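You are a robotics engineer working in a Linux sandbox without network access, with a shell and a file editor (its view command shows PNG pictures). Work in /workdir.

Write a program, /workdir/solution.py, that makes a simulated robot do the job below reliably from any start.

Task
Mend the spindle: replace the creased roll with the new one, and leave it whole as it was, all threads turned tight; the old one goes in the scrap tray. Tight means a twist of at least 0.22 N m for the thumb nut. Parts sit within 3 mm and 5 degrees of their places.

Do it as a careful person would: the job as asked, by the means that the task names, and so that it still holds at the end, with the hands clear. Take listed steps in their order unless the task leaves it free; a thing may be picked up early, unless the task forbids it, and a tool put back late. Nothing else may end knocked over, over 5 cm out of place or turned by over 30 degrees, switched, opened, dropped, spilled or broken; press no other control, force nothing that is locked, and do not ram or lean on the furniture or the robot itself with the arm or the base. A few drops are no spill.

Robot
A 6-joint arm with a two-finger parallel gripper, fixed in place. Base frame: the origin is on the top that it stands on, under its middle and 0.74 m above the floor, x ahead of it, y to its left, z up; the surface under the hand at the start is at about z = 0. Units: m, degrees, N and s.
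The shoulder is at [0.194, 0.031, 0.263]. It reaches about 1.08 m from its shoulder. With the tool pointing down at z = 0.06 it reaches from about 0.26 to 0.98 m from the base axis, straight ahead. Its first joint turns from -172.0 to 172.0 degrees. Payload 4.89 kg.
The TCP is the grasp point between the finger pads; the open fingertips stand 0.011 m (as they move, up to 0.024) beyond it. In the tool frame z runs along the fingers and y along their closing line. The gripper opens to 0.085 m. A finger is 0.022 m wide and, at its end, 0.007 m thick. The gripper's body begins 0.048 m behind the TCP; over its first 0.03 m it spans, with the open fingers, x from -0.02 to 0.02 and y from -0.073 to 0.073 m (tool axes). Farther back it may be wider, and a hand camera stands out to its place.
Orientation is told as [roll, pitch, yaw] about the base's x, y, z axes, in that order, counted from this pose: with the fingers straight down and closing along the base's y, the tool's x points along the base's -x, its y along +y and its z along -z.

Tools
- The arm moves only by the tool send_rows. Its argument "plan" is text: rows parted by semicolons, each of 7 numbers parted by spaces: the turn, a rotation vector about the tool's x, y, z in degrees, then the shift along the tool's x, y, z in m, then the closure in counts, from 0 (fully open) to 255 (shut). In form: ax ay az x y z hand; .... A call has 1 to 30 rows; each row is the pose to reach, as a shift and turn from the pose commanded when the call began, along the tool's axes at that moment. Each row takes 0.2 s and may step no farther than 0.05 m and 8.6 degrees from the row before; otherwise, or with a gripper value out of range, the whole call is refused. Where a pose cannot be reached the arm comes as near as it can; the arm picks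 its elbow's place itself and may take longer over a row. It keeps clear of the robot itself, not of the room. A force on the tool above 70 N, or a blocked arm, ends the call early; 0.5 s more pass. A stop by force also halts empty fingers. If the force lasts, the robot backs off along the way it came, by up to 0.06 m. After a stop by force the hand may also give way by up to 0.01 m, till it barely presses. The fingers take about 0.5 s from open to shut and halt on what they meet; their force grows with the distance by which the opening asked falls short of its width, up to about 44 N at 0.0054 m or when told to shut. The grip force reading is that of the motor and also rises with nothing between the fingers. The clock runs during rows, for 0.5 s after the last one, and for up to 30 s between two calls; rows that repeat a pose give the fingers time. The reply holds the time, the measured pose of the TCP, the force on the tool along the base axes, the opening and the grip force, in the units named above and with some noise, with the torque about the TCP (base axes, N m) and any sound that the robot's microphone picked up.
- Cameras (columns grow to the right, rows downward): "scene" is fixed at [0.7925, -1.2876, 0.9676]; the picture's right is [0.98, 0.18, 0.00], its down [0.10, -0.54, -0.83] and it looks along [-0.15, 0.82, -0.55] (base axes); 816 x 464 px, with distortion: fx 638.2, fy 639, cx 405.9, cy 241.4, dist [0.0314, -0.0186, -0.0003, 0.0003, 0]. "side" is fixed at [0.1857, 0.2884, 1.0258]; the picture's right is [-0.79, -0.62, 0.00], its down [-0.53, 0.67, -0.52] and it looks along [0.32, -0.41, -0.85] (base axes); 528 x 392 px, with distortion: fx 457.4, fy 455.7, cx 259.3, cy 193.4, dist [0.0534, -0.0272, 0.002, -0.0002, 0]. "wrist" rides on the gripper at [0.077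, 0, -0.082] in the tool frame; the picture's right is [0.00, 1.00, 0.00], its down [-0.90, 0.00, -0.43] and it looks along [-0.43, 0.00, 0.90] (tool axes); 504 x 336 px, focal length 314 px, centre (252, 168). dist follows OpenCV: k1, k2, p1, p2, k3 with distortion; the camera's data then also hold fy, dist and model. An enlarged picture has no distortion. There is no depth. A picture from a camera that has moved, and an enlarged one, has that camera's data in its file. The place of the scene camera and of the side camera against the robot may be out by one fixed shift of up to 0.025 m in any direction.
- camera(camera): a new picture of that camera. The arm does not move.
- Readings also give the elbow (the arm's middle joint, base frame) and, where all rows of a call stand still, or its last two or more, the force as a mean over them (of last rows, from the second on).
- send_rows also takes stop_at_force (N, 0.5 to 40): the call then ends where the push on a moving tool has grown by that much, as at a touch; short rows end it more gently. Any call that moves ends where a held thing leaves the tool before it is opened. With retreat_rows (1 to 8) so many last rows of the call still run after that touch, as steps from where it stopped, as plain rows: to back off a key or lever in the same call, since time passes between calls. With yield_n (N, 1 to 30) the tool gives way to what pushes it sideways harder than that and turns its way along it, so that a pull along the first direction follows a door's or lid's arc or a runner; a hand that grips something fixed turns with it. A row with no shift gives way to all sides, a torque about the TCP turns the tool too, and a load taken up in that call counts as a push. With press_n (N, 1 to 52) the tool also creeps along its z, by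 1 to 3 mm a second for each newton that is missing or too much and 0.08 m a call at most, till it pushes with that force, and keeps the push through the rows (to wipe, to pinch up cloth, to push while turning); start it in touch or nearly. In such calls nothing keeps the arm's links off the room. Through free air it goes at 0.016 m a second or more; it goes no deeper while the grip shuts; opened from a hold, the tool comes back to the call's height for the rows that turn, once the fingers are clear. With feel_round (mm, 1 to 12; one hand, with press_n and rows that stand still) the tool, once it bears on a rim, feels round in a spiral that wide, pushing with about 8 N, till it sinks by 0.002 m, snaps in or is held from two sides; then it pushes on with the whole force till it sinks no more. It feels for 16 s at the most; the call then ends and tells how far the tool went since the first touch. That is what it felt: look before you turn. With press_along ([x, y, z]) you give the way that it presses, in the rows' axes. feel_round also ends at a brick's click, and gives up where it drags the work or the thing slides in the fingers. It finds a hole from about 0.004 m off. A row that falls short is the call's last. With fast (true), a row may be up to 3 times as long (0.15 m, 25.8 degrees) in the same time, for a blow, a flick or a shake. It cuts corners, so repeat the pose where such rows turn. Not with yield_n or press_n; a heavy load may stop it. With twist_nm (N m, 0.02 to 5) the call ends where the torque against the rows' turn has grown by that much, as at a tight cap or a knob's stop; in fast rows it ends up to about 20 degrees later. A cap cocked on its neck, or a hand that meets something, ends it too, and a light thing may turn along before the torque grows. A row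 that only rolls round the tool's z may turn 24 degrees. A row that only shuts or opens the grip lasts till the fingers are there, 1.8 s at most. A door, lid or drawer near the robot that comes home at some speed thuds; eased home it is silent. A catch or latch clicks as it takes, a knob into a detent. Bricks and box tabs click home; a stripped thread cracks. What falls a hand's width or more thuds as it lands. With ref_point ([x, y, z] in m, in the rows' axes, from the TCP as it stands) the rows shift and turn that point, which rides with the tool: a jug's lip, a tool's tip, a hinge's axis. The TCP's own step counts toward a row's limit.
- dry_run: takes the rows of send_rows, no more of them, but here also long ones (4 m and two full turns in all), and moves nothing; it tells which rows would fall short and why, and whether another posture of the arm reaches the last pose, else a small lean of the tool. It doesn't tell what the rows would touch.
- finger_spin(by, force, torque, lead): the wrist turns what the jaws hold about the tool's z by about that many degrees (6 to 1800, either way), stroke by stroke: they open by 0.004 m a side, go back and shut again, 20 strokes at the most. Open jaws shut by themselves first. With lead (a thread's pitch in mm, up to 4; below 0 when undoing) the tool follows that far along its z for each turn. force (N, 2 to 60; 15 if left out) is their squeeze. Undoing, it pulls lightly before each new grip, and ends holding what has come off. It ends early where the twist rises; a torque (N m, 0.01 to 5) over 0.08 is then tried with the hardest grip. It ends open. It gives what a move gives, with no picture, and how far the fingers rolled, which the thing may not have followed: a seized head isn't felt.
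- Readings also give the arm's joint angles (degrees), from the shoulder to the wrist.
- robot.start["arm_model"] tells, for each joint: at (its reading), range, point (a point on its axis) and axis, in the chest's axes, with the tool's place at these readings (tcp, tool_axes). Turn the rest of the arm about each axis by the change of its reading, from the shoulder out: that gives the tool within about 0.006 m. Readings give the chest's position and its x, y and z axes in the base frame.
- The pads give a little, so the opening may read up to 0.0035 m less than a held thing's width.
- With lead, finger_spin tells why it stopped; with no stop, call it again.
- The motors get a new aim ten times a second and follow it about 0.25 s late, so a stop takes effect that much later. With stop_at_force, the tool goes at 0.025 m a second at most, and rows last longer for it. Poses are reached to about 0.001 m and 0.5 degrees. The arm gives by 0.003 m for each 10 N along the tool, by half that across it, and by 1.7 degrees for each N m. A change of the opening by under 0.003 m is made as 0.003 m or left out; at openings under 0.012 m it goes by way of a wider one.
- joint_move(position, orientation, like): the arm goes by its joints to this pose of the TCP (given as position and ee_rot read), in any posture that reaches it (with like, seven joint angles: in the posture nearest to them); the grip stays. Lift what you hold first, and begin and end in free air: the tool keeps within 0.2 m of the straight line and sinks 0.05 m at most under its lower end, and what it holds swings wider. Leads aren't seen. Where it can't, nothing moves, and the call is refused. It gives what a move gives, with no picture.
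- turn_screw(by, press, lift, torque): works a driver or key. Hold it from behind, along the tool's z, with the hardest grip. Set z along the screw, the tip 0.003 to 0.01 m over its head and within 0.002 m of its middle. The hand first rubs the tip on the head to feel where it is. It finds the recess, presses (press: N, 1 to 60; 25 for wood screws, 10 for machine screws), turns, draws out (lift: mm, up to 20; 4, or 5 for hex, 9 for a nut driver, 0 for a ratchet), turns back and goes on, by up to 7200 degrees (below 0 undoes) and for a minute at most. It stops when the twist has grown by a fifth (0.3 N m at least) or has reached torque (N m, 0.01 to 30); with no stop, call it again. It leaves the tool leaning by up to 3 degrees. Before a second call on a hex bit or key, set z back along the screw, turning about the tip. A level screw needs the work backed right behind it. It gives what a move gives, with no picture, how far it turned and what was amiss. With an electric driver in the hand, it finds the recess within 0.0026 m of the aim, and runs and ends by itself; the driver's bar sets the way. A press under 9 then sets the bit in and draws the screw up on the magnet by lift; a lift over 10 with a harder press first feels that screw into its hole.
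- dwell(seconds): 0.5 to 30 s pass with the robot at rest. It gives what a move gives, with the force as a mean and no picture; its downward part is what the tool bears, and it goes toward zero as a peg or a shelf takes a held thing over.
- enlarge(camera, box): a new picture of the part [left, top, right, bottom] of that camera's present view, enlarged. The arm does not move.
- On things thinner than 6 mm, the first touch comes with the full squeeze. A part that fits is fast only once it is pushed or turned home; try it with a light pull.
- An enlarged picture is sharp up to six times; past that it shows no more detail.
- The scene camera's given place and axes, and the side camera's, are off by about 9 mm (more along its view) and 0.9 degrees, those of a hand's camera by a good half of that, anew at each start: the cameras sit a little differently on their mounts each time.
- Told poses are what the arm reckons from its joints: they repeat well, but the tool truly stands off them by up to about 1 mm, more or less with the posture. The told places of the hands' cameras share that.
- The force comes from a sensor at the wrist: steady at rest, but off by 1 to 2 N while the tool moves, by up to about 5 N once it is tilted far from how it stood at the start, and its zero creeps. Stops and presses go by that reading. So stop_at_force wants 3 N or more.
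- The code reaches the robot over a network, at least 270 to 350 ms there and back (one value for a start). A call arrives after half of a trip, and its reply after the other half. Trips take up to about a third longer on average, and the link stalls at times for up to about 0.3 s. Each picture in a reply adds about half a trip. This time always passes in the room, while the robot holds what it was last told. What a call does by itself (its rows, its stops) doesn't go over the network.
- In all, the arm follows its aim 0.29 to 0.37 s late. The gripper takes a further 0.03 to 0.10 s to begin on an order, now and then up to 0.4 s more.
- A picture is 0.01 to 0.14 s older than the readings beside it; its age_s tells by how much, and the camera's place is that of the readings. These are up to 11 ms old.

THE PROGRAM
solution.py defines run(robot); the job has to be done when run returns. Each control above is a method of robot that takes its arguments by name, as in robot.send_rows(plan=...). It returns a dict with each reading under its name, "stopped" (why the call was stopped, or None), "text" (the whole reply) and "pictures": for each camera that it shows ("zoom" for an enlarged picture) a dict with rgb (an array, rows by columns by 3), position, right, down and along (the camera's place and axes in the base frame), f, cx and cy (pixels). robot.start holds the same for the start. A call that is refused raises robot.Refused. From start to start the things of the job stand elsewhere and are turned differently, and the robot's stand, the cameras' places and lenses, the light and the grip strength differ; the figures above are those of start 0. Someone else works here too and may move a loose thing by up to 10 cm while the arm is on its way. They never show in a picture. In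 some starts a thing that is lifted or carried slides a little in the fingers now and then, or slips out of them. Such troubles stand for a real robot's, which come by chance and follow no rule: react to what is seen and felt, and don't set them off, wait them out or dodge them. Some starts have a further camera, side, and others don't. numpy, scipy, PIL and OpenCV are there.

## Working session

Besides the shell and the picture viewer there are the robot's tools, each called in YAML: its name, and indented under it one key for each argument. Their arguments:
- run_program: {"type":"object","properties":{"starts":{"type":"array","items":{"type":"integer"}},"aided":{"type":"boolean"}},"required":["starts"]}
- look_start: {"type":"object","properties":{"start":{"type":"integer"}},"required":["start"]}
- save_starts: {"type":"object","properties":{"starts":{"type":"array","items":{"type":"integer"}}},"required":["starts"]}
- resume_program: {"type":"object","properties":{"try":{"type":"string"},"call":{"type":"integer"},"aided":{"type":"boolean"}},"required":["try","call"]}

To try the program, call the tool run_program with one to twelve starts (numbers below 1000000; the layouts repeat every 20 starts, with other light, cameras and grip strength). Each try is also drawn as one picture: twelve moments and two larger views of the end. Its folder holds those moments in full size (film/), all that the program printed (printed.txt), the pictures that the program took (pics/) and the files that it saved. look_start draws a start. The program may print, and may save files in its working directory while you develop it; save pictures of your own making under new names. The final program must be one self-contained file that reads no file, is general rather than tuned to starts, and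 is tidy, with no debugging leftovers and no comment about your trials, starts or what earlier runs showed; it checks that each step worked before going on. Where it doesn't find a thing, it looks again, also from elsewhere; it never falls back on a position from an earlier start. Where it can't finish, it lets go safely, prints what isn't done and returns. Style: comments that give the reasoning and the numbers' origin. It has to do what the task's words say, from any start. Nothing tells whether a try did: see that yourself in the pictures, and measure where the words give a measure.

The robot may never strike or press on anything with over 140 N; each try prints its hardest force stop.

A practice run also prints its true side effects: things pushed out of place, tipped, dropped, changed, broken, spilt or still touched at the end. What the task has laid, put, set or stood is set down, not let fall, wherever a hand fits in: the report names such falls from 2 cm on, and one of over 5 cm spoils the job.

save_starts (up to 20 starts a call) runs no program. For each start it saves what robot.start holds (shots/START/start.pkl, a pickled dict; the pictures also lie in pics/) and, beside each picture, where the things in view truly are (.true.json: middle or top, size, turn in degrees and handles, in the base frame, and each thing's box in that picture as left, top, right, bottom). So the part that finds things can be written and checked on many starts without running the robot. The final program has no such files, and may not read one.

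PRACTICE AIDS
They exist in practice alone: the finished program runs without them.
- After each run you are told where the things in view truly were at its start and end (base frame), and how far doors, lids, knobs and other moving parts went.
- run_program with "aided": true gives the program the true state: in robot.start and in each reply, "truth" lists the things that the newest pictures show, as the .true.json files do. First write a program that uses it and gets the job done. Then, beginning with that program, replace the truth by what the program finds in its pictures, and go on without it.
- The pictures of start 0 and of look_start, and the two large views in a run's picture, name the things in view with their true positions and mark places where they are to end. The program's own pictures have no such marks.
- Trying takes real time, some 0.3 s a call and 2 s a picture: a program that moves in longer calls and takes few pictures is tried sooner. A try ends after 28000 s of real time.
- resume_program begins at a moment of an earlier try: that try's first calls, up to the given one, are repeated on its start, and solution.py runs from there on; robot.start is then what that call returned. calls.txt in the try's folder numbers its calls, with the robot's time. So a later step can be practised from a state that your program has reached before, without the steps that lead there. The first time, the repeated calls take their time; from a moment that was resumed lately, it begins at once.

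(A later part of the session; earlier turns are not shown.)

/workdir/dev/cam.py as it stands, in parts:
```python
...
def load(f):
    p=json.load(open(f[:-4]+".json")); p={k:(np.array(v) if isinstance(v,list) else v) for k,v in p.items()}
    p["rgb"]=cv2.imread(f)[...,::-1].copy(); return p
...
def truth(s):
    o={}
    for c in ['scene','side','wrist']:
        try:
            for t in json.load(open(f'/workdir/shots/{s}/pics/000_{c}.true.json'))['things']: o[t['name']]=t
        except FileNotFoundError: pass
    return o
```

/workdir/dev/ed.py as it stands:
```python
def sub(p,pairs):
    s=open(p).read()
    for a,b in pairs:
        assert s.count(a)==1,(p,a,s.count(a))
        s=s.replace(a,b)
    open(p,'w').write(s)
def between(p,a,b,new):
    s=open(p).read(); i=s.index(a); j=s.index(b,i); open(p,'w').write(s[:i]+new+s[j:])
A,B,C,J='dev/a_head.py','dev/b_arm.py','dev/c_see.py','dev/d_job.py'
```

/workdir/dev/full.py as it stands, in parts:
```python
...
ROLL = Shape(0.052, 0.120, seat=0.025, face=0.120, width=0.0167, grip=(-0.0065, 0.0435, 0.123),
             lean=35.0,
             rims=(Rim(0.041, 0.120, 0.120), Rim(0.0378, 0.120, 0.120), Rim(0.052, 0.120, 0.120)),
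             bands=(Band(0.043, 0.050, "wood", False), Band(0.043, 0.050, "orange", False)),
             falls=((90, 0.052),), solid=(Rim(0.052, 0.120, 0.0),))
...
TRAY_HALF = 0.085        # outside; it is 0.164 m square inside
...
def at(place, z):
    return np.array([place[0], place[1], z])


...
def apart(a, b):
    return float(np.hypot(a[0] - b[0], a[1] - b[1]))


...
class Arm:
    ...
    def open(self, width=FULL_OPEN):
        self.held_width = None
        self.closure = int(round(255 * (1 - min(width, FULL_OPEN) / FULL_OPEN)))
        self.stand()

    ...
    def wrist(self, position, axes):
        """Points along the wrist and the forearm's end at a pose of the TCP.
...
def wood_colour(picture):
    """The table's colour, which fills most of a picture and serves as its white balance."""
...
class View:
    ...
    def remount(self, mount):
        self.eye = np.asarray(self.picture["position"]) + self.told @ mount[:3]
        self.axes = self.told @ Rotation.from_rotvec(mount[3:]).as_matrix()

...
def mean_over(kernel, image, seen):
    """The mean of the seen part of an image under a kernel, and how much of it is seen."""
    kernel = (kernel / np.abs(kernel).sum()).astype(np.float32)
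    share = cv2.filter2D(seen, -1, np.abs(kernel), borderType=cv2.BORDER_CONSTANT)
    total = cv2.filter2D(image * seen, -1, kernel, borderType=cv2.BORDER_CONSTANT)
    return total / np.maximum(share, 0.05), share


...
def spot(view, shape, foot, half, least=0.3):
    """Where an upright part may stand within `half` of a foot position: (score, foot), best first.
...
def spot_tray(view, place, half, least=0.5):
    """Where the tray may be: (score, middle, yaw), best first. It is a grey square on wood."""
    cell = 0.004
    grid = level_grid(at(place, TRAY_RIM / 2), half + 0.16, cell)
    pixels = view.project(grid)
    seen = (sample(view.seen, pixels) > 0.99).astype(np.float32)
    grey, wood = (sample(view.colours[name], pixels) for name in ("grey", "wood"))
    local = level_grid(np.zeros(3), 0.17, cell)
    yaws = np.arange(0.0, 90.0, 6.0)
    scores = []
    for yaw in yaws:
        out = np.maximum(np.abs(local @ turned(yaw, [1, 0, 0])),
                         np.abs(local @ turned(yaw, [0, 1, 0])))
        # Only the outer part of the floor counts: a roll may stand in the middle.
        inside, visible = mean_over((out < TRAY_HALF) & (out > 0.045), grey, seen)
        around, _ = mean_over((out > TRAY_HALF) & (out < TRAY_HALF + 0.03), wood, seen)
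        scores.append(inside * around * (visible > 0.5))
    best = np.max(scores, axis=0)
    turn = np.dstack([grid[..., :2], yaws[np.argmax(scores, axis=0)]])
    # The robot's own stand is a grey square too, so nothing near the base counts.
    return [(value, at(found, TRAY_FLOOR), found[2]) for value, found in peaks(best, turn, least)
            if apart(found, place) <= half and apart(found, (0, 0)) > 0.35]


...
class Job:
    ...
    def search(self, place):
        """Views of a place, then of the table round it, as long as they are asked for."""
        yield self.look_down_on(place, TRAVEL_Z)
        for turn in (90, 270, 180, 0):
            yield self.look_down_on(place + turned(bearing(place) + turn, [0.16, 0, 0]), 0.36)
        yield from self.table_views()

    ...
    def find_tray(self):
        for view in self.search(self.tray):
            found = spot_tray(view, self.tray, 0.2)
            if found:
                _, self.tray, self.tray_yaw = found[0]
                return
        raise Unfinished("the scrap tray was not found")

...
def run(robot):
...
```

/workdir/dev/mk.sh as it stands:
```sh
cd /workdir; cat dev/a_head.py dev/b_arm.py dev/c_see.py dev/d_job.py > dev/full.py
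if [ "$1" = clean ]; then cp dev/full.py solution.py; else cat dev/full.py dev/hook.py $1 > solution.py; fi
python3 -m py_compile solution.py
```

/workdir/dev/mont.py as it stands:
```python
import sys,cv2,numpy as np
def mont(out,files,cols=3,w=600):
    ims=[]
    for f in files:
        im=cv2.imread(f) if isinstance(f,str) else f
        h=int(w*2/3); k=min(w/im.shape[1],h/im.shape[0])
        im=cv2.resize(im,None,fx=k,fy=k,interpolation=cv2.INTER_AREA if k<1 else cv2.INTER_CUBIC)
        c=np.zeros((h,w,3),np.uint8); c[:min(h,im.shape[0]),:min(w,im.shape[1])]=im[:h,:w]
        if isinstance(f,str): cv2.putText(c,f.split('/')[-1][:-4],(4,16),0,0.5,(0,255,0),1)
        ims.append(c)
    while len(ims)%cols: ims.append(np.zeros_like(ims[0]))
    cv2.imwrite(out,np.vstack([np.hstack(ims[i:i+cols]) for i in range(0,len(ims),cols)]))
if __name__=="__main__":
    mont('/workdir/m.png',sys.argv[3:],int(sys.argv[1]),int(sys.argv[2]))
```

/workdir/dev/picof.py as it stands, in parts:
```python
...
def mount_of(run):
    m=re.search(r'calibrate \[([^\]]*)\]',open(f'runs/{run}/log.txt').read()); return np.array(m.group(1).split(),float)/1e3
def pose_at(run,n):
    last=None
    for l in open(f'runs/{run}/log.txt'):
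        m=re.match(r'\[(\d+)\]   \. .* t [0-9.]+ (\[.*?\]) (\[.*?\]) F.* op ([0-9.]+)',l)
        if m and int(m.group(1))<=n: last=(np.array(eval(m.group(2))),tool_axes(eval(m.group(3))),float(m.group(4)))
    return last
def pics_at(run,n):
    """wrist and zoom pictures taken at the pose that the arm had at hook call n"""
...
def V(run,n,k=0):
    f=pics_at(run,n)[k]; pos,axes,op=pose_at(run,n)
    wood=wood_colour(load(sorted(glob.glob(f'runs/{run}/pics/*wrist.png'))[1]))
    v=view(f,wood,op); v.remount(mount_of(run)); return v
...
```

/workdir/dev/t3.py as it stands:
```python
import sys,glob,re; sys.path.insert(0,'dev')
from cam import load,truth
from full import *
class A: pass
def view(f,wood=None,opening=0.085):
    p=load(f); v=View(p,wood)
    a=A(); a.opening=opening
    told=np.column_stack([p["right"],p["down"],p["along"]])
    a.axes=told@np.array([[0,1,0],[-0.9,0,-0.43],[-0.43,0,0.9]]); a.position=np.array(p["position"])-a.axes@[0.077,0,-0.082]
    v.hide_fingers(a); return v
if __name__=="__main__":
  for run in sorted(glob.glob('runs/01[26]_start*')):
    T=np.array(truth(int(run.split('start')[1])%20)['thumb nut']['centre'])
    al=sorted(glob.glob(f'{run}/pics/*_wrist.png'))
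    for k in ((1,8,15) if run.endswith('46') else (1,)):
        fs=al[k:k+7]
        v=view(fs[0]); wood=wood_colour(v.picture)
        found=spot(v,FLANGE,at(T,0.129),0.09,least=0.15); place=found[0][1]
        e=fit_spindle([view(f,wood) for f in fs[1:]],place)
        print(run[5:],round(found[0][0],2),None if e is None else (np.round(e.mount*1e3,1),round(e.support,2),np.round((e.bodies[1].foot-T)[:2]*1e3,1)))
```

run_program:
  starts: [76,87,88,89,90,91,92,93,94,95,96,97]
  aided: true

```text
start 76: the program ran to its end; ended at 859 s after 247 calls; force stops 0; side effects: none; picture: runs/040_start76/film.png
truly, at the start (base frame, m): lower flange middle [0.523, -0.113, 0.041], turned -45.0 degrees; new roll middle [0.639, -0.388, 0.06], turned -17.0 degrees; upper flange middle [0.523, -0.113, 0.153], turned -45.0 degrees; brake sleeve middle [0.523, -0.113, 0.188], turned -45.0 degrees; thumb nut middle [0.523, -0.113, 0.212], turned -45.0 degrees; creased roll middle [0.523, -0.113, 0.085], turned -45.0 degrees; film scrap top [0.752, -0.179, 0.004], turned -58.0 degrees
truly, at the end (base frame, m): lower flange middle [0.523, -0.113, 0.04], turned -45.0 degrees; new roll middle [0.523, -0.113, 0.085], turned 52.0 degrees; upper flange middle [0.524, -0.113, 0.152], turned -45.0 degrees; brake sleeve middle [0.523, -0.114, 0.188], turned -52.0 degrees; thumb nut middle [0.523, -0.113, 0.212], turned -90.0 degrees; creased roll middle [0.754, -0.181, 0.064], turned -66.0 degrees; film scrap top [0.752, -0.179, 0.004], turned -58.0 degrees; film spindle leaflet middle [0.55, 0.155, 0.133], turned -50.0 degrees; scrap tray middle [0.752, -0.179, 0.018], turned -58.0 degrees
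The spindle is mended; the thumb nut took 0.39 N m.

start 87: the program ran to its end; ended at 804 s after 235 calls; force stops 0; side effects: none; picture: runs/040_start87/film.png
truly, at the start (base frame, m): lower flange middle [0.523, -0.255, 0.041], turned -45.0 degrees; new roll middle [0.566, -0.492, 0.06], turned -158.0 degrees; upper flange middle [0.523, -0.255, 0.153], turned -45.0 degrees; brake sleeve middle [0.523, -0.255, 0.188], turned -45.0 degrees; thumb nut middle [0.523, -0.255, 0.212], turned -45.0 degrees; creased roll middle [0.523, -0.255, 0.085], turned -45.0 degrees; film scrap top [0.808, -0.412, 0.004], turned -47.0 degrees
truly, at the end (base frame, m): lower flange middle [0.524, -0.255, 0.04], turned -39.0 degrees; new roll middle [0.523, -0.253, 0.085], turned -93.0 degrees; upper flange middle [0.524, -0.254, 0.152], turned -43.0 degrees; brake sleeve middle [0.523, -0.255, 0.188], turned -43.0 degrees; thumb nut middle [0.523, -0.255, 0.212], turned -84.0 degrees; creased roll middle [0.811, -0.413, 0.064], turned -107.0 degrees; film scrap top [0.808, -0.412, 0.004], turned -47.0 degrees; film spindle leaflet middle [0.544, 0.05, 0.133], turned -51.0 degrees
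The spindle is mended; the thumb nut took 0.33 N m.

start 88: the program ran to its end; ended at 854 s after 243 calls; force stops 0; side effects: none; picture: runs/040_start88/film.png
truly, at the start (base frame, m): lower flange middle [0.559, -0.148, 0.041], turned -45.0 degrees; new roll middle [0.62, -0.338, 0.06], turned 31.0 degrees; upper flange middle [0.559, -0.148, 0.153], turned -45.0 degrees; brake sleeve middle [0.559, -0.148, 0.188], turned -45.0 degrees; thumb nut middle [0.559, -0.148, 0.212], turned -45.0 degrees; creased roll middle [0.559, -0.148, 0.085], turned -45.0 degrees; film scrap top [0.836, -0.207, 0.004], turned -22.0 degrees; film spindle leaflet middle [0.535, 0.313, 0.133], turned -41.0 degrees
truly, at the end (base frame, m): lower flange middle [0.558, -0.149, 0.04], turned -46.0 degrees; new roll middle [0.557, -0.148, 0.085], turned 92.0 degrees; upper flange middle [0.559, -0.149, 0.152], turned -46.0 degrees; brake sleeve middle [0.559, -0.148, 0.188], turned -46.0 degrees; thumb nut middle [0.559, -0.148, 0.212], turned -84.0 degrees; creased roll middle [0.843, -0.209, 0.064], turned -155.0 degrees; film scrap top [0.836, -0.207, 0.004], turned -22.0 degrees
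The spindle is mended; the thumb nut took 0.35 N m.

start 89: the program ran to its end; ended at 818 s after 238 calls; force stops 0; side effects: none; picture: runs/040_start89/film.png
truly, at the start (base frame, m): lower flange middle [0.523, -0.255, 0.041], turned -45.0 degrees; new roll middle [0.639, -0.365, 0.06], turned -55.0 degrees; upper flange middle [0.523, -0.255, 0.153], turned -45.0 degrees; brake sleeve middle [0.523, -0.255, 0.188], turned -45.0 degrees; thumb nut middle [0.523, -0.255, 0.212], turned -45.0 degrees; creased roll middle [0.523, -0.255, 0.085], turned -45.0 degrees; film scrap top [0.877, -0.439, 0.004], turned -65.0 degrees
truly, at the end (base frame, m): lower flange middle [0.523, -0.255, 0.04], turned -45.0 degrees; new roll middle [0.523, -0.254, 0.085], turned -54.0 degrees; upper flange middle [0.523, -0.255, 0.152], turned -35.0 degrees; brake sleeve middle [0.523, -0.254, 0.188], turned -44.0 degrees; thumb nut middle [0.523, -0.255, 0.212], turned -84.0 degrees; creased roll middle [0.879, -0.438, 0.064], turned -106.0 degrees
The spindle is mended; the thumb nut took 0.43 N m.

start 90: the program ran to its end; ended at 861 s after 262 calls; force stops 0; side effects: none; picture: runs/040_start90/film.png
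truly, at the start (base frame, m): lower flange middle [0.453, -0.255, 0.041], turned -45.0 degrees; new roll middle [0.451, -0.483, 0.06], turned 38.0 degrees; upper flange middle [0.453, -0.255, 0.153], turned -45.0 degrees; brake sleeve middle [0.453, -0.255, 0.188], turned -45.0 degrees; thumb nut middle [0.453, -0.255, 0.212], turned -45.0 degrees; creased roll middle [0.453, -0.255, 0.085], turned -45.0 degrees; film scrap top [0.834, -0.338, 0.004], turned -35.0 degrees
truly, at the end (base frame, m): lower flange middle [0.453, -0.255, 0.04], turned -45.0 degrees; new roll middle [0.452, -0.255, 0.085], turned 117.0 degrees; upper flange middle [0.452, -0.255, 0.152], turned -46.0 degrees; brake sleeve middle [0.453, -0.255, 0.188], turned -45.0 degrees; thumb nut middle [0.453, -0.255, 0.212], turned -82.0 degrees; creased roll middle [0.84, -0.338, 0.064], turned -107.0 degrees; film scrap top [0.834, -0.338, 0.004], turned -35.0 degrees
The spindle is mended; the thumb nut took 0.51 N m.

start 91: the program ran to its end; ended at 867 s after 256 calls; force stops 0; side effects: none; picture: runs/040_start91/film.png
truly, at the start (base frame, m): lower flange middle [0.559, -0.148, 0.041], turned -45.0 degrees; new roll middle [0.559, -0.355, 0.06], turned -34.0 degrees; upper flange middle [0.559, -0.148, 0.153], turned -45.0 degrees; brake sleeve middle [0.559, -0.148, 0.188], turned -45.0 degrees; thumb nut middle [0.559, -0.148, 0.212], turned -45.0 degrees; creased roll middle [0.559, -0.148, 0.085], turned -45.0 degrees; film scrap top [0.881, -0.228, 0.004], turned -28.0 degrees
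truly, at the end (base frame, m): lower flange middle [0.559, -0.149, 0.04], turned -46.0 degrees; new roll middle [0.559, -0.149, 0.085], turned 24.0 degrees; upper flange middle [0.558, -0.149, 0.152], turned -49.0 degrees; brake sleeve middle [0.558, -0.149, 0.188], turned -44.0 degrees; thumb nut middle [0.559, -0.148, 0.212], turned -83.0 degrees; creased roll middle [0.887, -0.228, 0.064], turned -105.0 degrees; film scrap top [0.881, -0.228, 0.004], turned -28.0 degrees; film spindle leaflet middle [0.613, 0.168, 0.133], turned -35.0 degrees
The spindle is mended; the thumb nut took 0.36 N m.

start 92: the program ran to its end; ended at 839 s after 242 calls; force stops 0; side effects: none; picture: runs/040_start92/film.png
truly, at the start (base frame, m): lower flange middle [0.45, 0.29, 0.041], turned 0.0 degrees; new roll middle [0.644, 0.207, 0.06], turned 100.0 degrees; upper flange middle [0.45, 0.29, 0.153], turned 0.0 degrees; brake sleeve middle [0.45, 0.29, 0.188], turned 0.0 degrees; thumb nut middle [0.45, 0.29, 0.212], turned 0.0 degrees; creased roll middle [0.45, 0.29, 0.085], turned 0.0 degrees; film scrap top [0.752, 0.464, 0.004], turned -24.0 degrees
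truly, at the end (base frame, m): lower flange middle [0.45, 0.29, 0.04], turned -1.0 degrees; new roll middle [0.449, 0.289, 0.085], turned 179.0 degrees; upper flange middle [0.45, 0.29, 0.152], turned 0.0 degrees; brake sleeve middle [0.45, 0.29, 0.188], turned -1.0 degrees; thumb nut middle [0.45, 0.29, 0.212], turned -49.0 degrees; creased roll middle [0.753, 0.471, 0.064], turned -83.0 degrees; film scrap top [0.752, 0.464, 0.004], turned -24.0 degrees
The spindle is mended; the thumb nut took 0.40 N m.

start 93: the program ran to its end; ended at 427 s after 119 calls; force stops 0; side effects: none; picture: runs/040_start93/film.png
truly, at the start (base frame, m): lower flange middle [0.45, 0.19, 0.041], turned 0.0 degrees; new roll middle [0.648, 0.143, 0.06], turned 96.0 degrees; upper flange middle [0.45, 0.19, 0.153], turned 0.0 degrees; brake sleeve middle [0.45, 0.19, 0.188], turned 0.0 degrees; thumb nut middle [0.45, 0.19, 0.212], turned 0.0 degrees; creased roll middle [0.45, 0.19, 0.085], turned 0.0 degrees; film scrap top [0.799, 0.373, 0.004], turned 20.0 degrees
truly, at the end (base frame, m): lower flange middle [0.45, 0.19, 0.041], turned 0.0 degrees; new roll middle [0.648, 0.143, 0.06], turned 96.0 degrees; upper flange middle [0.521, 0.45, 0.024], turned 0.0 degrees; brake sleeve middle [0.71, -0.01, 0.012], turned 0.0 degrees; thumb nut middle [0.56, -0.01, 0.012], turned 8.0 degrees; creased roll middle [0.45, 0.19, 0.085], turned 0.0 degrees; film scrap top [0.799, 0.373, 0.004], turned 20.0 degrees
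Stopped: the scrap tray was not found. Not done: scrap the creased roll; put on the new roll; put on the upper flange; put on the brake sleeve; screw the thumb nut tight.

start 94: the program ran to its end; ended at 888 s after 261 calls; force stops 0; side effects: none; picture: runs/040_start94/film.png
truly, at the start (base frame, m): lower flange middle [0.523, -0.255, 0.041], turned -45.0 degrees; new roll middle [0.637, -0.361, 0.06], turned 64.0 degrees; upper flange middle [0.523, -0.255, 0.153], turned -45.0 degrees; brake sleeve middle [0.523, -0.255, 0.188], turned -45.0 degrees; thumb nut middle [0.523, -0.255, 0.212], turned -45.0 degrees; creased roll middle [0.523, -0.255, 0.085], turned -45.0 degrees; film scrap top [0.872, -0.44, 0.004], turned -73.0 degrees
truly, at the end (base frame, m): lower flange middle [0.523, -0.255, 0.04], turned -43.0 degrees; new roll middle [0.522, -0.255, 0.085], turned 64.0 degrees; upper flange middle [0.523, -0.255, 0.152], turned -44.0 degrees; brake sleeve middle [0.523, -0.255, 0.188], turned -44.0 degrees; thumb nut middle [0.523, -0.255, 0.212], turned -80.0 degrees; creased roll middle [0.875, -0.438, 0.064], turned -73.0 degrees; film scrap top [0.872, -0.44, 0.004], turned -73.0 degrees
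The spindle is mended; the thumb nut took 0.39 N m.

start 95: the program ran to its end; ended at 885 s after 255 calls; force stops 0; side effects: none; picture: runs/040_start95/film.png
truly, at the start (base frame, m): lower flange middle [0.254, 0.382, 0.041], turned 45.0 degrees; new roll middle [0.42, 0.454, 0.06], turned 80.0 degrees; upper flange middle [0.254, 0.382, 0.153], turned 45.0 degrees; brake sleeve middle [0.254, 0.382, 0.188], turned 45.0 degrees; thumb nut middle [0.254, 0.382, 0.212], turned 45.0 degrees; creased roll middle [0.254, 0.382, 0.085], turned 45.0 degrees; film scrap top [0.305, 0.732, 0.004], turned 22.0 degrees
truly, at the end (base frame, m): lower flange middle [0.254, 0.382, 0.04], turned 44.0 degrees; new roll middle [0.254, 0.381, 0.085], turned 100.0 degrees; upper flange middle [0.255, 0.382, 0.152], turned 40.0 degrees; brake sleeve middle [0.254, 0.382, 0.188], turned 43.0 degrees; thumb nut middle [0.254, 0.382, 0.212], turned 0.0 degrees; creased roll middle [0.306, 0.738, 0.064], turned 115.0 degrees; film scrap top [0.305, 0.732, 0.004], turned 22.0 degrees
The spindle is mended; the thumb nut took 0.33 N m.

start 96: the program ran to its end; ended at 873 s after 253 calls; force stops 0; side effects: none; picture: runs/040_start96/film.png
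truly, at the start (base frame, m): lower flange middle [0.523, -0.113, 0.041], turned -45.0 degrees; new roll middle [0.639, -0.388, 0.06], turned -17.0 degrees; upper flange middle [0.523, -0.113, 0.153], turned -45.0 degrees; brake sleeve middle [0.523, -0.113, 0.188], turned -45.0 degrees; thumb nut middle [0.523, -0.113, 0.212], turned -45.0 degrees; creased roll middle [0.523, -0.113, 0.085], turned -45.0 degrees; film scrap top [0.752, -0.179, 0.004], turned -58.0 degrees
truly, at the end (base frame, m): lower flange middle [0.523, -0.113, 0.04], turned -46.0 degrees; new roll middle [0.523, -0.114, 0.085], turned 52.0 degrees; upper flange middle [0.523, -0.113, 0.152], turned -46.0 degrees; brake sleeve middle [0.523, -0.113, 0.188], turned -46.0 degrees; thumb nut middle [0.523, -0.113, 0.212], turned -92.0 degrees; creased roll middle [0.754, -0.182, 0.064], turned -67.0 degrees; film scrap top [0.752, -0.179, 0.004], turned -58.0 degrees; film spindle leaflet middle [0.55, 0.155, 0.133], turned -50.0 degrees; scrap tray middle [0.752, -0.179, 0.018], turned -58.0 degrees
The spindle is mended; the thumb nut took 0.40 N m.

start 97: the program ran to its end; ended at 837 s after 245 calls; force stops 0; side effects: none; picture: runs/040_start97/film.png
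truly, at the start (base frame, m): lower flange middle [0.453, -0.255, 0.041], turned -45.0 degrees; new roll middle [0.58, -0.523, 0.06], turned 91.0 degrees; upper flange middle [0.453, -0.255, 0.153], turned -45.0 degrees; brake sleeve middle [0.453, -0.255, 0.188], turned -45.0 degrees; thumb nut middle [0.453, -0.255, 0.212], turned -45.0 degrees; creased roll middle [0.453, -0.255, 0.085], turned -45.0 degrees; film scrap top [0.781, -0.302, 0.004], turned -32.0 degrees; film spindle leaflet middle [0.314, 0.146, 0.133], turned -56.0 degrees
truly, at the end (base frame, m): lower flange middle [0.452, -0.255, 0.04], turned -46.0 degrees; new roll middle [0.452, -0.255, 0.085], turned 149.0 degrees; upper flange middle [0.453, -0.255, 0.152], turned -45.0 degrees; brake sleeve middle [0.452, -0.255, 0.188], turned -45.0 degrees; thumb nut middle [0.453, -0.255, 0.212], turned -90.0 degrees; creased roll middle [0.785, -0.302, 0.064], turned -137.0 degrees; film scrap top [0.781, -0.302, 0.004], turned -32.0 degrees
The spindle is mended; the thumb nut took 0.35 N m.
```

```bash
cd /workdir; dev/L 040_start93 | grep -E 'survey|find_tray|EXC' | cut -c1-200; python3 dev/mont.py 4 400 $(ls runs/040_start93/pics/*wrist.png | tail -n 12) $(ls runs/040_start93/pics/*wrist.png | sed -n '9,12p'); ls runs/040_start93/pics/*wrist.png | xargs -n1 basename | tr '\n' ' '
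```

```text
[20] survey tray [ 0.842 -0.302  0.004] 0.0 true [0.799 0.373 0.004] roll err [-0.7  0.9  0. ] tilt 0 yaw 96.0
[94] find_tray
[118] EXC in find_tray Unfinished('the scrap tray was not found')
000_wrist.png 002_wrist.png 005_wrist.png 007_wrist.png 010_wrist.png 012_wrist.png 015_wrist.png 017_wrist.png 020_wrist.png 022_wrist.png 025_wrist.png 033_wrist.png 039_wrist.png 053_wrist.png 060_wrist.png 067_wrist.png 072_wrist.png 079_wrist.png 087_wrist.png 094_wrist.png 099_wrist.png 105_wrist.png 111_wrist.png 113_wrist.png 115_wrist.png 117_wrist.png 119_wrist.png 121_wrist.png 124_wrist.png 126_wrist.png 128_wrist.png 130_wrist.png 132_wrist.png 135_wrist.png 137_wrist.png 
```

View /workdir/m.png

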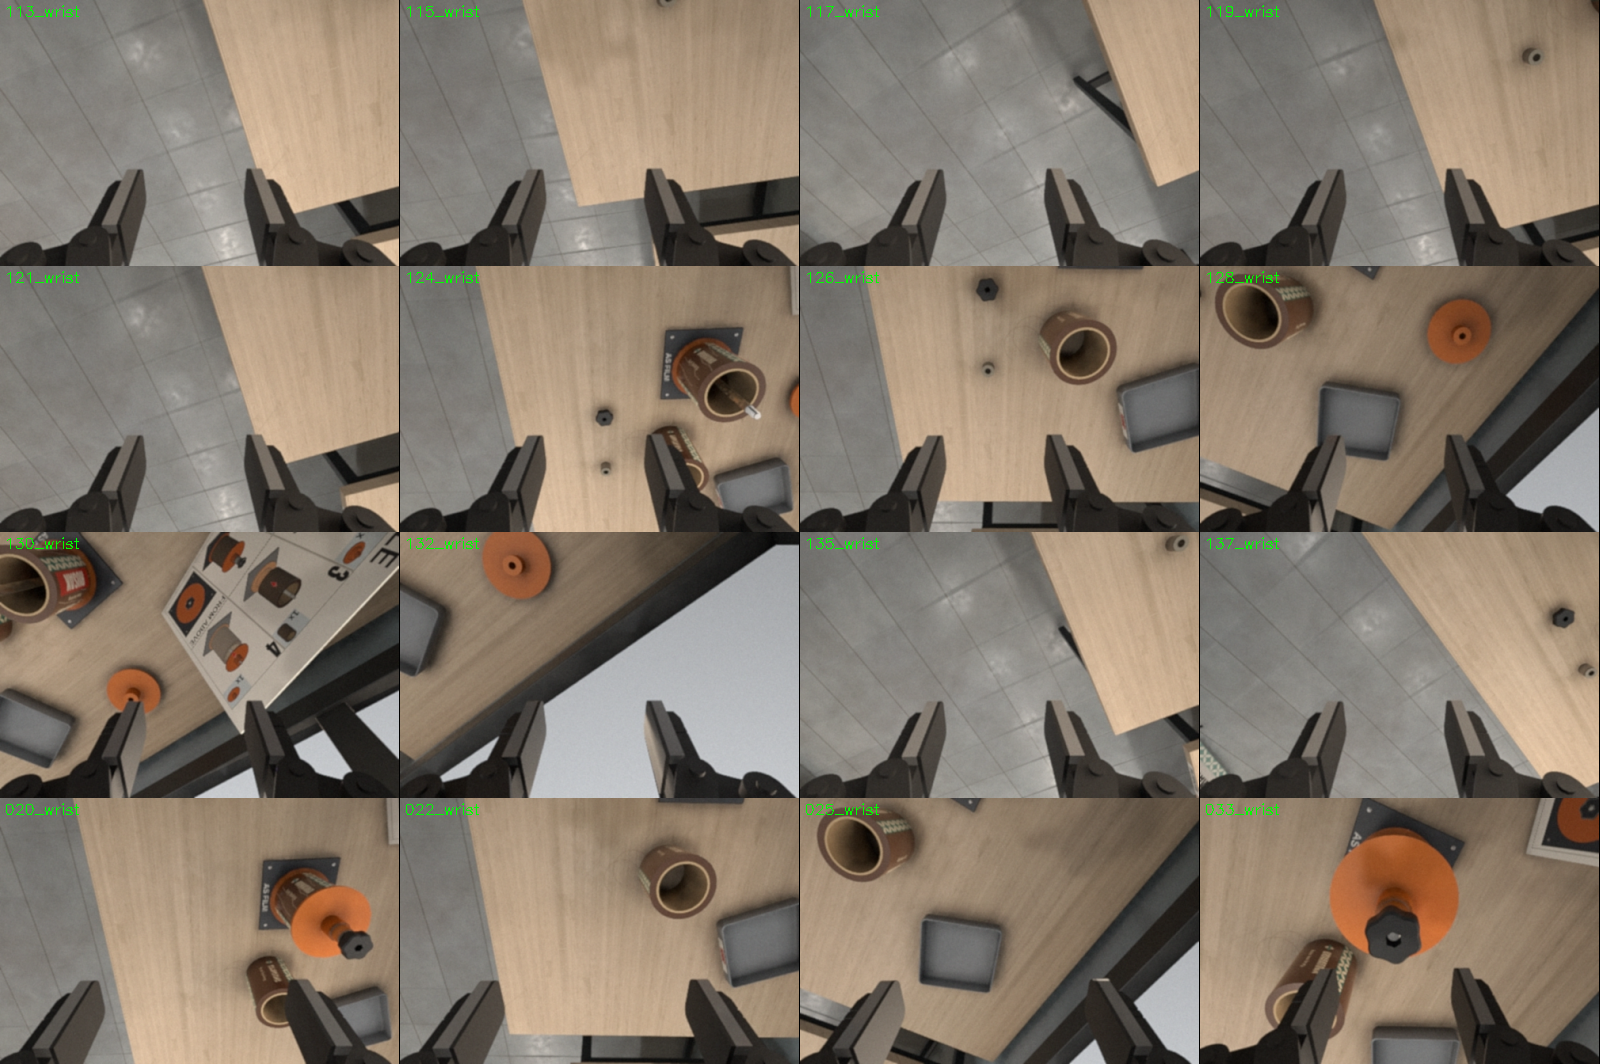

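```bash
cd /workdir; cat > dev/t18.py <<'EOF'
import sys; sys.path.insert(0,'dev')
from picof import *
import full
from multiprocessing import Pool
def one(run):
    log=open(f'runs/{run}/log.txt').read()
    m=re.search(r'survey tray .*? true \[(.*?)\]',log)
    if not m: return None
    true=np.array(m.group(1).split(),float)
    axis=np.array(re.search(r'calibrate \[[^\]]*\] \[(.*?)\]',log).group(1).split(),float)
    fs=sorted(glob.glob(f'runs/{run}/pics/*wrist.png'))[1:11]
    wood=wood_colour(load(fs[0])); T=[];F=[(0,None,None)]
    for f in fs:
        v=view(f,wood); v.remount(mount_of(run))
        for s,p,y in spot_tray(v,axis,0.65,least=0.2):
            if apart(p,true)<0.03: T.append((round(s,2),round(apart(p,true)*1e3)))
            elif apart(p,true)>0.1: F.append((round(s,2),np.round(p[:2],2).tolist(),f[-13:-10]))
    return run[4:],sorted(T)[::-1][:3],max(F,key=lambda x:x[0])
if __name__=='__main__':
    runs=[r[5:] for r in sorted(glob.glob('runs/03[35]_start*')+glob.glob('runs/04*_start*'))]
    with Pool(2) as p: res=[r for r in p.map(one,runs) if r]
    print('lowest true'); [print(r) for r in sorted(res,key=lambda r:r[1][:1])[:7]]
    print('highest false'); [print(r) for r in sorted(res,key=lambda r:-r[2][0])[:7]]
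    print('worst err',max(r[1][0][1] for r in res if r[1]))
EOF
OMP_NUM_THREADS=1 timeout 560 python3 dev/t18.py
```

```text
lowest true
('start78', [(0.72, 6), (0.67, 16), (0.65, 7)], (0.56, [0.3, -0.59], '022'))
('start93', [(0.73, 7), (0.71, 7), (0.68, 9)], (0.61, [0.43, 0.68], '002'))
('start89', [(0.75, 11), (0.71, 2), (0.66, 11)], (0.68, [0.38, -0.81], '020'))
('start83', [(0.76, 5), (0.74, 2), (0.7, 7)], (0.71, [0.38, -0.82], '020'))
('start69', [(0.76, 10), (0.7, 6), (0.68, 14)], (0.63, [0.36, -0.79], '020'))
('start84', [(0.76, 14), (0.69, 18), (0.67, 8)], (0.61, [0.42, -0.78], '020'))
('start63', [(0.77, 3), (0.76, 6), (0.67, 16)], (0.75, [0.37, -0.8], '020'))
highest false
('start73', [(0.81, 7), (0.73, 10), (0.72, 12)], (0.8, [0.48, 0.69], '002'))
('start63', [(0.77, 3), (0.76, 6), (0.67, 16)], (0.75, [0.37, -0.8], '020'))
('start71', [(0.85, 7), (0.84, 8), (0.78, 5)], (0.74, [0.25, -0.52], '005'))
('start85', [(0.79, 5), (0.79, 5), (0.75, 8)], (0.73, [0.85, 0.34], '020'))
('start86', [(0.84, 8), (0.8, 7), (0.74, 13)], (0.73, [0.27, -0.54], '005'))
('start90', [(0.81, 7), (0.76, 8), (0.75, 9)], (0.73, [0.32, -0.81], '020'))
('start62', [(0.86, 9), (0.82, 7), (0.74, 10)], (0.71, [0.32, -0.82], '020'))
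worst err 14
```

```bash
cd /workdir; python3 - <<'EOF'
import sys; sys.path.insert(0,'dev')
from ed import *
sub(C,[('''        around, _ = mean_over((out > TRAY_HALF) & (out < TRAY_HALF + 0.03), wood, seen)
        scores.append(inside * around * (visible > 0.5))
''','''        around, part = mean_over((out > TRAY_HALF) & (out < TRAY_HALF + 0.03), wood, seen)
        # The floor is grey too, but a straight table edge gives it wood on one side or two only.
        scores.append(inside * around * (visible > 0.5) * (around * part > 0.55))
''')])
sub(J,[('''        for view in self.search(self.tray):
            found = spot_tray(view, self.tray, 0.2)
''','''        for count, view in enumerate(self.search(self.tray)):
            found = spot_tray(view, self.tray, 0.9 if count else 0.2)
''')])
EOF
sh dev/mk.sh; OMP_NUM_THREADS=1 timeout 560 python3 dev/t18.py
```

```text
lowest true
('start84', [(0.66, 8), (0.65, 11), (0.64, 13)], (0.3, [0.85, -0.31], '005'))
('start69', [(0.69, 6), (0.66, 11)], (0.28, [1.04, -0.19], '025'))
('start89', [(0.71, 2), (0.66, 11)], (0.31, [0.28, -0.54], '005'))
('start78', [(0.72, 6), (0.67, 16), (0.65, 7)], (0.25, [0.32, -0.46], '020'))
('start82', [(0.72, 11), (0.71, 16), (0.7, 10)], (0.32, [0.22, -0.56], '005'))
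('start93', [(0.73, 7), (0.68, 9), (0.58, 25)], (0.28, [0.51, -0.17], '005'))
('start94', [(0.73, 10), (0.62, 12)], (0.31, [0.29, -0.55], '005'))
highest false
('start73', [(0.81, 7), (0.72, 12), (0.56, 25)], (0.36, [0.7, 0.33], '017'))
('start77', [(0.84, 4), (0.69, 4), (0.57, 13)], (0.33, [0.71, -0.39], '005'))
('start65', [(0.83, 5), (0.73, 8), (0.64, 21)], (0.32, [0.51, 0.18], '005'))
('start82', [(0.72, 11), (0.71, 16), (0.7, 10)], (0.32, [0.22, -0.56], '005'))
('start85', [(0.79, 5), (0.74, 8), (0.67, 14)], (0.32, [0.56, 0.22], '005'))
('start90', [(0.81, 7), (0.75, 9), (0.64, 23)], (0.32, [0.74, -0.27], '015'))
('start64', [(0.79, 8), (0.68, 12), (0.61, 20)], (0.31, [0.83, -0.15], '017'))
worst err 18
```

```bash
cd /workdir; cat > dev/t19.py <<'EOF'
import sys; sys.path.insert(0,'dev')
from picof import *
from multiprocessing import Pool
def one(run):
    log=open(f'runs/{run}/log.txt').read()
    m=re.search(r'survey tray .*? true \[(.*?)\]',log); n=re.search(r'\[(\d+)\] find_tray\n(?:.*\n)*?\[(\d+)\] pick creased',log)
    if not m or not n: return None
    true=np.array(m.group(1).split(),float)
    v=V(run,int(n.group(2)),0); f=spot_tray(v,true,0.2)
    return run[9:],round(apart(true,(0,0)),2),(round(f[0][0],2),round(apart(f[0][1],true)*1e3)) if f else None
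if __name__=='__main__':
    runs=[r[5:] for r in sorted(glob.glob('runs/03[35]_start*')+glob.glob('runs/04*_start*'))]
    with Pool(2) as p: print(sorted([r for r in p.map(one,runs) if r],key=lambda r:r[1]))
EOF
OMP_NUM_THREADS=1 timeout 560 python3 dev/t19.py
```

```text
[('76', 0.77, (0.77, 4)), ('76', 0.77, (0.8, 4)), ('96', 0.77, (0.81, 4)), ('75', 0.79, None), ('95', 0.79, (0.85, 6)), ('81', 0.81, (0.79, 4)), ('65', 0.84, (0.86, 6)), ('77', 0.84, (0.81, 4)), ('85', 0.84, (0.85, 4)), ('97', 0.84, (0.82, 4)), ('62', 0.86, (0.85, 6)), ('68', 0.86, (0.82, 4)), ('82', 0.86, (0.84, 6)), ('88', 0.86, (0.86, 4)), ('72', 0.88, (0.84, 4)), ('73', 0.88, (0.83, 4)), ('92', 0.88, (0.77, 6)), ('70', 0.9, (0.84, 4)), ('90', 0.9, (0.83, 4)), ('63', 0.91, (0.73, 4)), ('67', 0.91, (0.78, 4)), ('71', 0.91, (0.82, 4)), ('78', 0.91, (0.75, 4)), ('80', 0.91, (0.8, 4)), ('83', 0.91, (0.74, 9)), ('87', 0.91, (0.83, 4)), ('91', 0.91, (0.82, 4)), ('79', 0.93, (0.8, 4)), ('64', 0.94, None), ('84', 0.94, (0.69, 6)), ('66', 0.97, (0.72, 4)), ('86', 0.97, (0.73, 8)), ('69', 0.98, (0.75, 6)), ('89', 0.98, (0.71, 4)), ('94', 0.98, (0.69, 9))]
```

```bash
cd /workdir; python3 - <<'EOF'
import sys,os; sys.path.insert(0,'dev')
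from picof import *
fs=[]
for run in ('035_start75','033_start64'):
    log=open(f'runs/{run}/log.txt').read()
    n=re.search(r'\[(\d+)\] find_tray\n(?:.*\n)*?\[(\d+)\] pick creased',log); print(n.groups(),pose_at(run,int(n.group(2))))
    p=pics_at(run,int(n.group(2))); print(p); fs+=[f for f in p if 'wrist' in f][:2]
    true=np.array(re.search(r'survey tray .*? true \[(.*?)\]',log).group(1).split(),float)
    for k,f in enumerate(p):
        if 'wrist' in f: print(f,[(round(s,2),round(apart(q,true)*1e3)) for s,q,y in spot_tray(V(run,int(n.group(2)),k),true,0.2,least=0.1)])
os.system('python3 dev/mont.py 4 400 '+' '.join(fs))
EOF
```

```text
('102', '104') (array([0.2918, 0.7032, 0.3088]), array([[-3.82682850e-01, -9.23863371e-01,  5.50529891e-03],
       [-9.23878125e-01,  3.82686629e-01, -3.91265559e-04],
       [-1.74532837e-03, -5.23595586e-03, -9.99984769e-01]]), 0.0504)
['runs/035_start75/pics/147_wrist.png']
runs/035_start75/pics/147_wrist.png [(0.33, 0), (0.15, 133)]
('96', '98') (array([ 0.7788, -0.184 ,  0.3105]), array([[-9.72369920e-01,  2.33445008e-01, -4.07438815e-04],
       [ 2.33445364e-01,  9.72368439e-01, -1.69710480e-03],
       [ 0.00000000e+00, -1.74532837e-03, -9.99998477e-01]]), 0.0499)
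['runs/033_start64/pics/139_wrist.png']
runs/033_start64/pics/139_wrist.png [(0.29, 9), (0.19, 125), (0.18, 111), (0.12, 139)]
```

View /workdir/m.png

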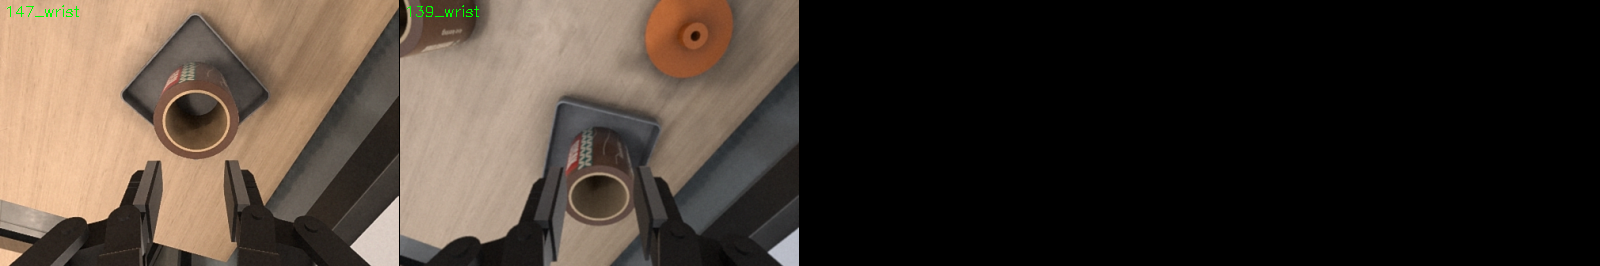

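```bash
cd /workdir; cat > dev/t20.py <<'EOF'
import sys; sys.path.insert(0,'dev')
from picof import *
from multiprocessing import Pool
def one(run):
    log=open(f'runs/{run}/log.txt').read()
    true=np.array(truth(int(run.split('start')[1])%20)['new roll']['centre'])
    axis=np.array(re.search(r'calibrate \[[^\]]*\] \[(.*?)\]',log).group(1).split(),float)
    fs=sorted(glob.glob(f'runs/{run}/pics/*wrist.png'))[1:11]
    wood=wood_colour(load(fs[0])); T=[0];F=[(0,None,None)]
    for f in fs:
        v=view(f,wood); v.remount(mount_of(run))
        for s,p in spot(v,ROLL,at(axis,0),0.6,least=0.15):
            if apart(p,axis)<0.112: continue
            if apart(p,true)<0.012: T.append(round(s,2))
            else: F.append((round(s,2),np.round(p[:2],2).tolist(),f[-13:-10]))
    return run[4:],max(T),max(F,key=lambda x:x[0])
if __name__=='__main__':
    runs=[r[5:] for r in sorted(glob.glob('runs/035_start*')+glob.glob('runs/04*_start*'))]
    with Pool(2) as p: res=[r for r in p.map(one,runs) if r]
    print('lowest true'); [print(r) for r in sorted(res,key=lambda r:r[1])[:4]]
    print('highest false'); [print(r) for r in sorted(res,key=lambda r:-r[2][0])[:4]]
EOF
OMP_NUM_THREADS=1 timeout 560 python3 dev/t20.py; dev/T 040_start8[789] 040_start9[0-24-7] | grep -v -E 'SLID thumb nut.*z 0.22|cramped' | cut -c1-140
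```

```text
lowest true
('start90', 0.71, (0.47, [0.42, -0.08], '012'))
('start77', 0.84, (0.38, [0.66, -0.28], '015'))
('start92', 0.86, (0.4, [0.26, 0.42], '002'))
('start96', 0.86, (0.35, [0.52, 0.04], '017'))
highest false
('start78', 0.89, (0.56, [0.52, 0.07], '017'))
('start91', 0.87, (0.54, [0.66, -0.01], '017'))
('start80', 0.88, (0.52, [0.65, -0.03], '012'))
('start83', 0.88, (0.52, [0.52, -0.06], '017'))
== 040_start8[789]
/workdir/runs/040_start87/log.txt:[234] fastened True torque 0.33
/workdir/runs/040_start88/log.txt:[119] SLID creased roll [ 31.9 -44.3  54.3   0. ] -> [ 29.8 -44.4  55.    1. ] z 0.118 t 434.3 held since 
/workdir/runs/040_start88/log.txt:[242] fastened True torque 0.35
/workdir/runs/040_start89/log.txt:[36] SLID thumb nut [ 0.1  0.3 18.   0. ] -> [ 0.5  0.  13.9  0. ] z 0.231 t 276.5 held since 126.2
/workdir/runs/040_start89/log.txt:[90] STOP stopped in row 15: the held thing left the tool; the commanded pose is now the measured one
/workdir/runs/040_start89/log.txt:[90] SLID upper flange [-0.6  0.1 26.2  0. ] -> [-6.6 -1.5 47.8  0. ] z 0.024 t 365.6 held since 361.9
/workdir/runs/040_start89/log.txt:[90] EXC in park Lost()
/workdir/runs/040_start89/log.txt:[237] fastened True torque 0.43
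   feel_round: /workdir/runs/040_start87/log.txt:1
/workdir/runs/040_start88/log.txt:2
/workdir/runs/040_start89/log.txt:1
== 040_start9[0-24-7]
/workdir/runs/040_start90/log.txt:[72] SLID brake sleeve [-0.1 -0.2 18.   0. ] -> [-0.1  0.4 18.9  3. ] z 0.036 t 322.8 held since 318.9
/workdir/runs/040_start90/log.txt:[75] SLID brake sleeve [-0.1  0.4 18.9  3. ] -> [-0.3 -0.3 18.   1. ] z 0.035 t 325.4 held since 318.9
/workdir/runs/040_start90/log.txt:[164] MOVED upper flange [ 0.653 -0.255  0.024] -> [ 0.638 -0.316  0.024] tilt 0 hand [0.653, -0.2538, 0.0
/workdir/runs/040_start90/log.txt:[261] fastened True torque 0.51
/workdir/runs/040_start91/log.txt:[63] STOP stopped in row 9: the held thing left the tool; the commanded pose is now the measured one
/workdir/runs/040_start91/log.txt:[63] EXC in park Lost()
/workdir/runs/040_start91/log.txt:[255] fastened True torque 0.36
/workdir/runs/040_start92/log.txt:[83] check_hold hold [ 0.  -0.1 50.1] lean -0.4 True sup 0.57 err [ 0.3 -0.6 -0.2] tilt 0 yaw 0.0
/workdir/runs/040_start92/log.txt:[241] fastened True torque 0.40
/workdir/runs/040_start94/log.txt:[112] STOP stopped in row 29: the held thing left the tool; the commanded pose is now the measured one
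/workdir/runs/040_start94/log.txt:[112] EXC in scrap Lost()
/workdir/runs/040_start94/log.txt:[118] scrapped creased roll False
/workdir/runs/040_start94/log.txt:[136] SLID creased roll [ 32.6 -43.7  53.1   0. ] -> [ 29.4 -45.3  57.7   3. ] z 0.118 t 466.3 held since 
/workdir/runs/040_start94/log.txt:[138] SLID creased roll [ 29.4 -45.3  57.7   3. ] -> [ 29.6 -46.1  57.9   1. ] z 0.118 t 469.9 held since 
/workdir/runs/040_start94/log.txt:[260] fastened True torque 0.39
/workdir/runs/040_start95/log.txt:[161] STOP stopped in row 5: the held thing left the tool; the commanded pose is now the measured one
/workdir/runs/040_start95/log.txt:[161] EXC in stack Lost()
/workdir/runs/040_start95/log.txt:[163] seated upper flange False
/workdir/runs/040_start95/log.txt:[254] fastened True torque 0.33
/workdir/runs/040_start96/log.txt:[161] MOVED upper flange [ 0.382 -0.263  0.024] -> [ 0.284 -0.267  0.024] tilt 0 hand [0.3818, -0.2637, 0.
/workdir/runs/040_start96/log.txt:[252] fastened True torque 0.40
/workdir/runs/040_start97/log.txt:[244] fastened True torque 0.35
   feel_round: /workdir/runs/040_start90/log.txt:0
/workdir/runs/040_start91/log.txt:1
/workdir/runs/040_start92/log.txt:0
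/workdir/runs/040_start94/log.txt:0
/workdir/runs/040_start95/log.txt:1
/workdir/runs/040_start96/log.txt:0
/workdir/runs/040_start97/log.txt:1
```

```bash
cd /workdir; ls; cat dev/mk.sh; wc -l dev/*.py solution.py
```

```text
__pycache__
dev
m.png
m_scene.png
m_side.png
m_wrist.png
pics
runs
shots
solution.py
start0
cd /workdir; cat dev/a_head.py dev/b_arm.py dev/c_see.py dev/d_job.py > dev/full.py
if [ "$1" = clean ]; then cp dev/full.py solution.py; else cat dev/full.py dev/hook.py $1 > solution.py; fi
python3 -m py_compile solution.py
   125 dev/a_head.py
   160 dev/b_arm.py
   408 dev/c_see.py
    32 dev/cal.py
    19 dev/cam.py
   693 dev/d_job.py
    19 dev/e1.py
    21 dev/e10.py
    12 dev/e11.py
    11 dev/e2.py
    46 dev/e3.py
    29 dev/e4.py
    27 dev/e5.py
    23 dev/e6.py
    10 dev/e7.py
    15 dev/e8.py
    12 dev/e9.py
     9 dev/ed.py
  1386 dev/full.py
    50 dev/geo.py
    97 dev/hook.py
    47 dev/lib0.py
    14 dev/mont.py
    34 dev/picof.py
    10 dev/t1.py
    17 dev/t10.py
    20 dev/t11.py
    29 dev/t12.py
    17 dev/t13.py
    31 dev/t14.py
    12 dev/t15.py
    13 dev/t16.py
    19 dev/t17.py
    24 dev/t18.py
    13 dev/t19.py
     3 dev/t2.py
    21 dev/t20.py
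    20 dev/t3.py
    18 dev/t4.py
    15 dev/t5.py
    12 dev/t6.py
    13 dev/t7.py
    24 dev/t8.py
    28 dev/t9.py
    55 dev/vis0.py
    23 dev/x1.py
    30 dev/x2.py
    21 dev/x3.py
    14 dev/x4.py
    10 dev/x5.py
  1483 solution.py
  5294 total
```

run_program:
  starts: [93]
  aided: true

```text
start 93: the program ran to its end; ended at 850 s after 247 calls; force stops 0; side effects: none; picture: runs/041_start93/film.png
truly, at the start (base frame, m): lower flange middle [0.45, 0.19, 0.041], turned 0.0 degrees; new roll middle [0.648, 0.143, 0.06], turned 96.0 degrees; upper flange middle [0.45, 0.19, 0.153], turned 0.0 degrees; brake sleeve middle [0.45, 0.19, 0.188], turned 0.0 degrees; thumb nut middle [0.45, 0.19, 0.212], turned 0.0 degrees; creased roll middle [0.45, 0.19, 0.085], turned 0.0 degrees; film scrap top [0.799, 0.373, 0.004], turned 20.0 degrees
truly, at the end (base frame, m): lower flange middle [0.45, 0.19, 0.04], turned -1.0 degrees; new roll middle [0.45, 0.189, 0.085], turned 164.0 degrees; upper flange middle [0.45, 0.19, 0.152], turned 0.0 degrees; brake sleeve middle [0.451, 0.19, 0.188], turned 0.0 degrees; thumb nut middle [0.45, 0.19, 0.212], turned -34.0 degrees; creased roll middle [0.801, 0.38, 0.064], turned -79.0 degrees; film scrap top [0.799, 0.373, 0.004], turned 20.0 degrees
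The spindle is mended; the thumb nut took 0.44 N m.
```

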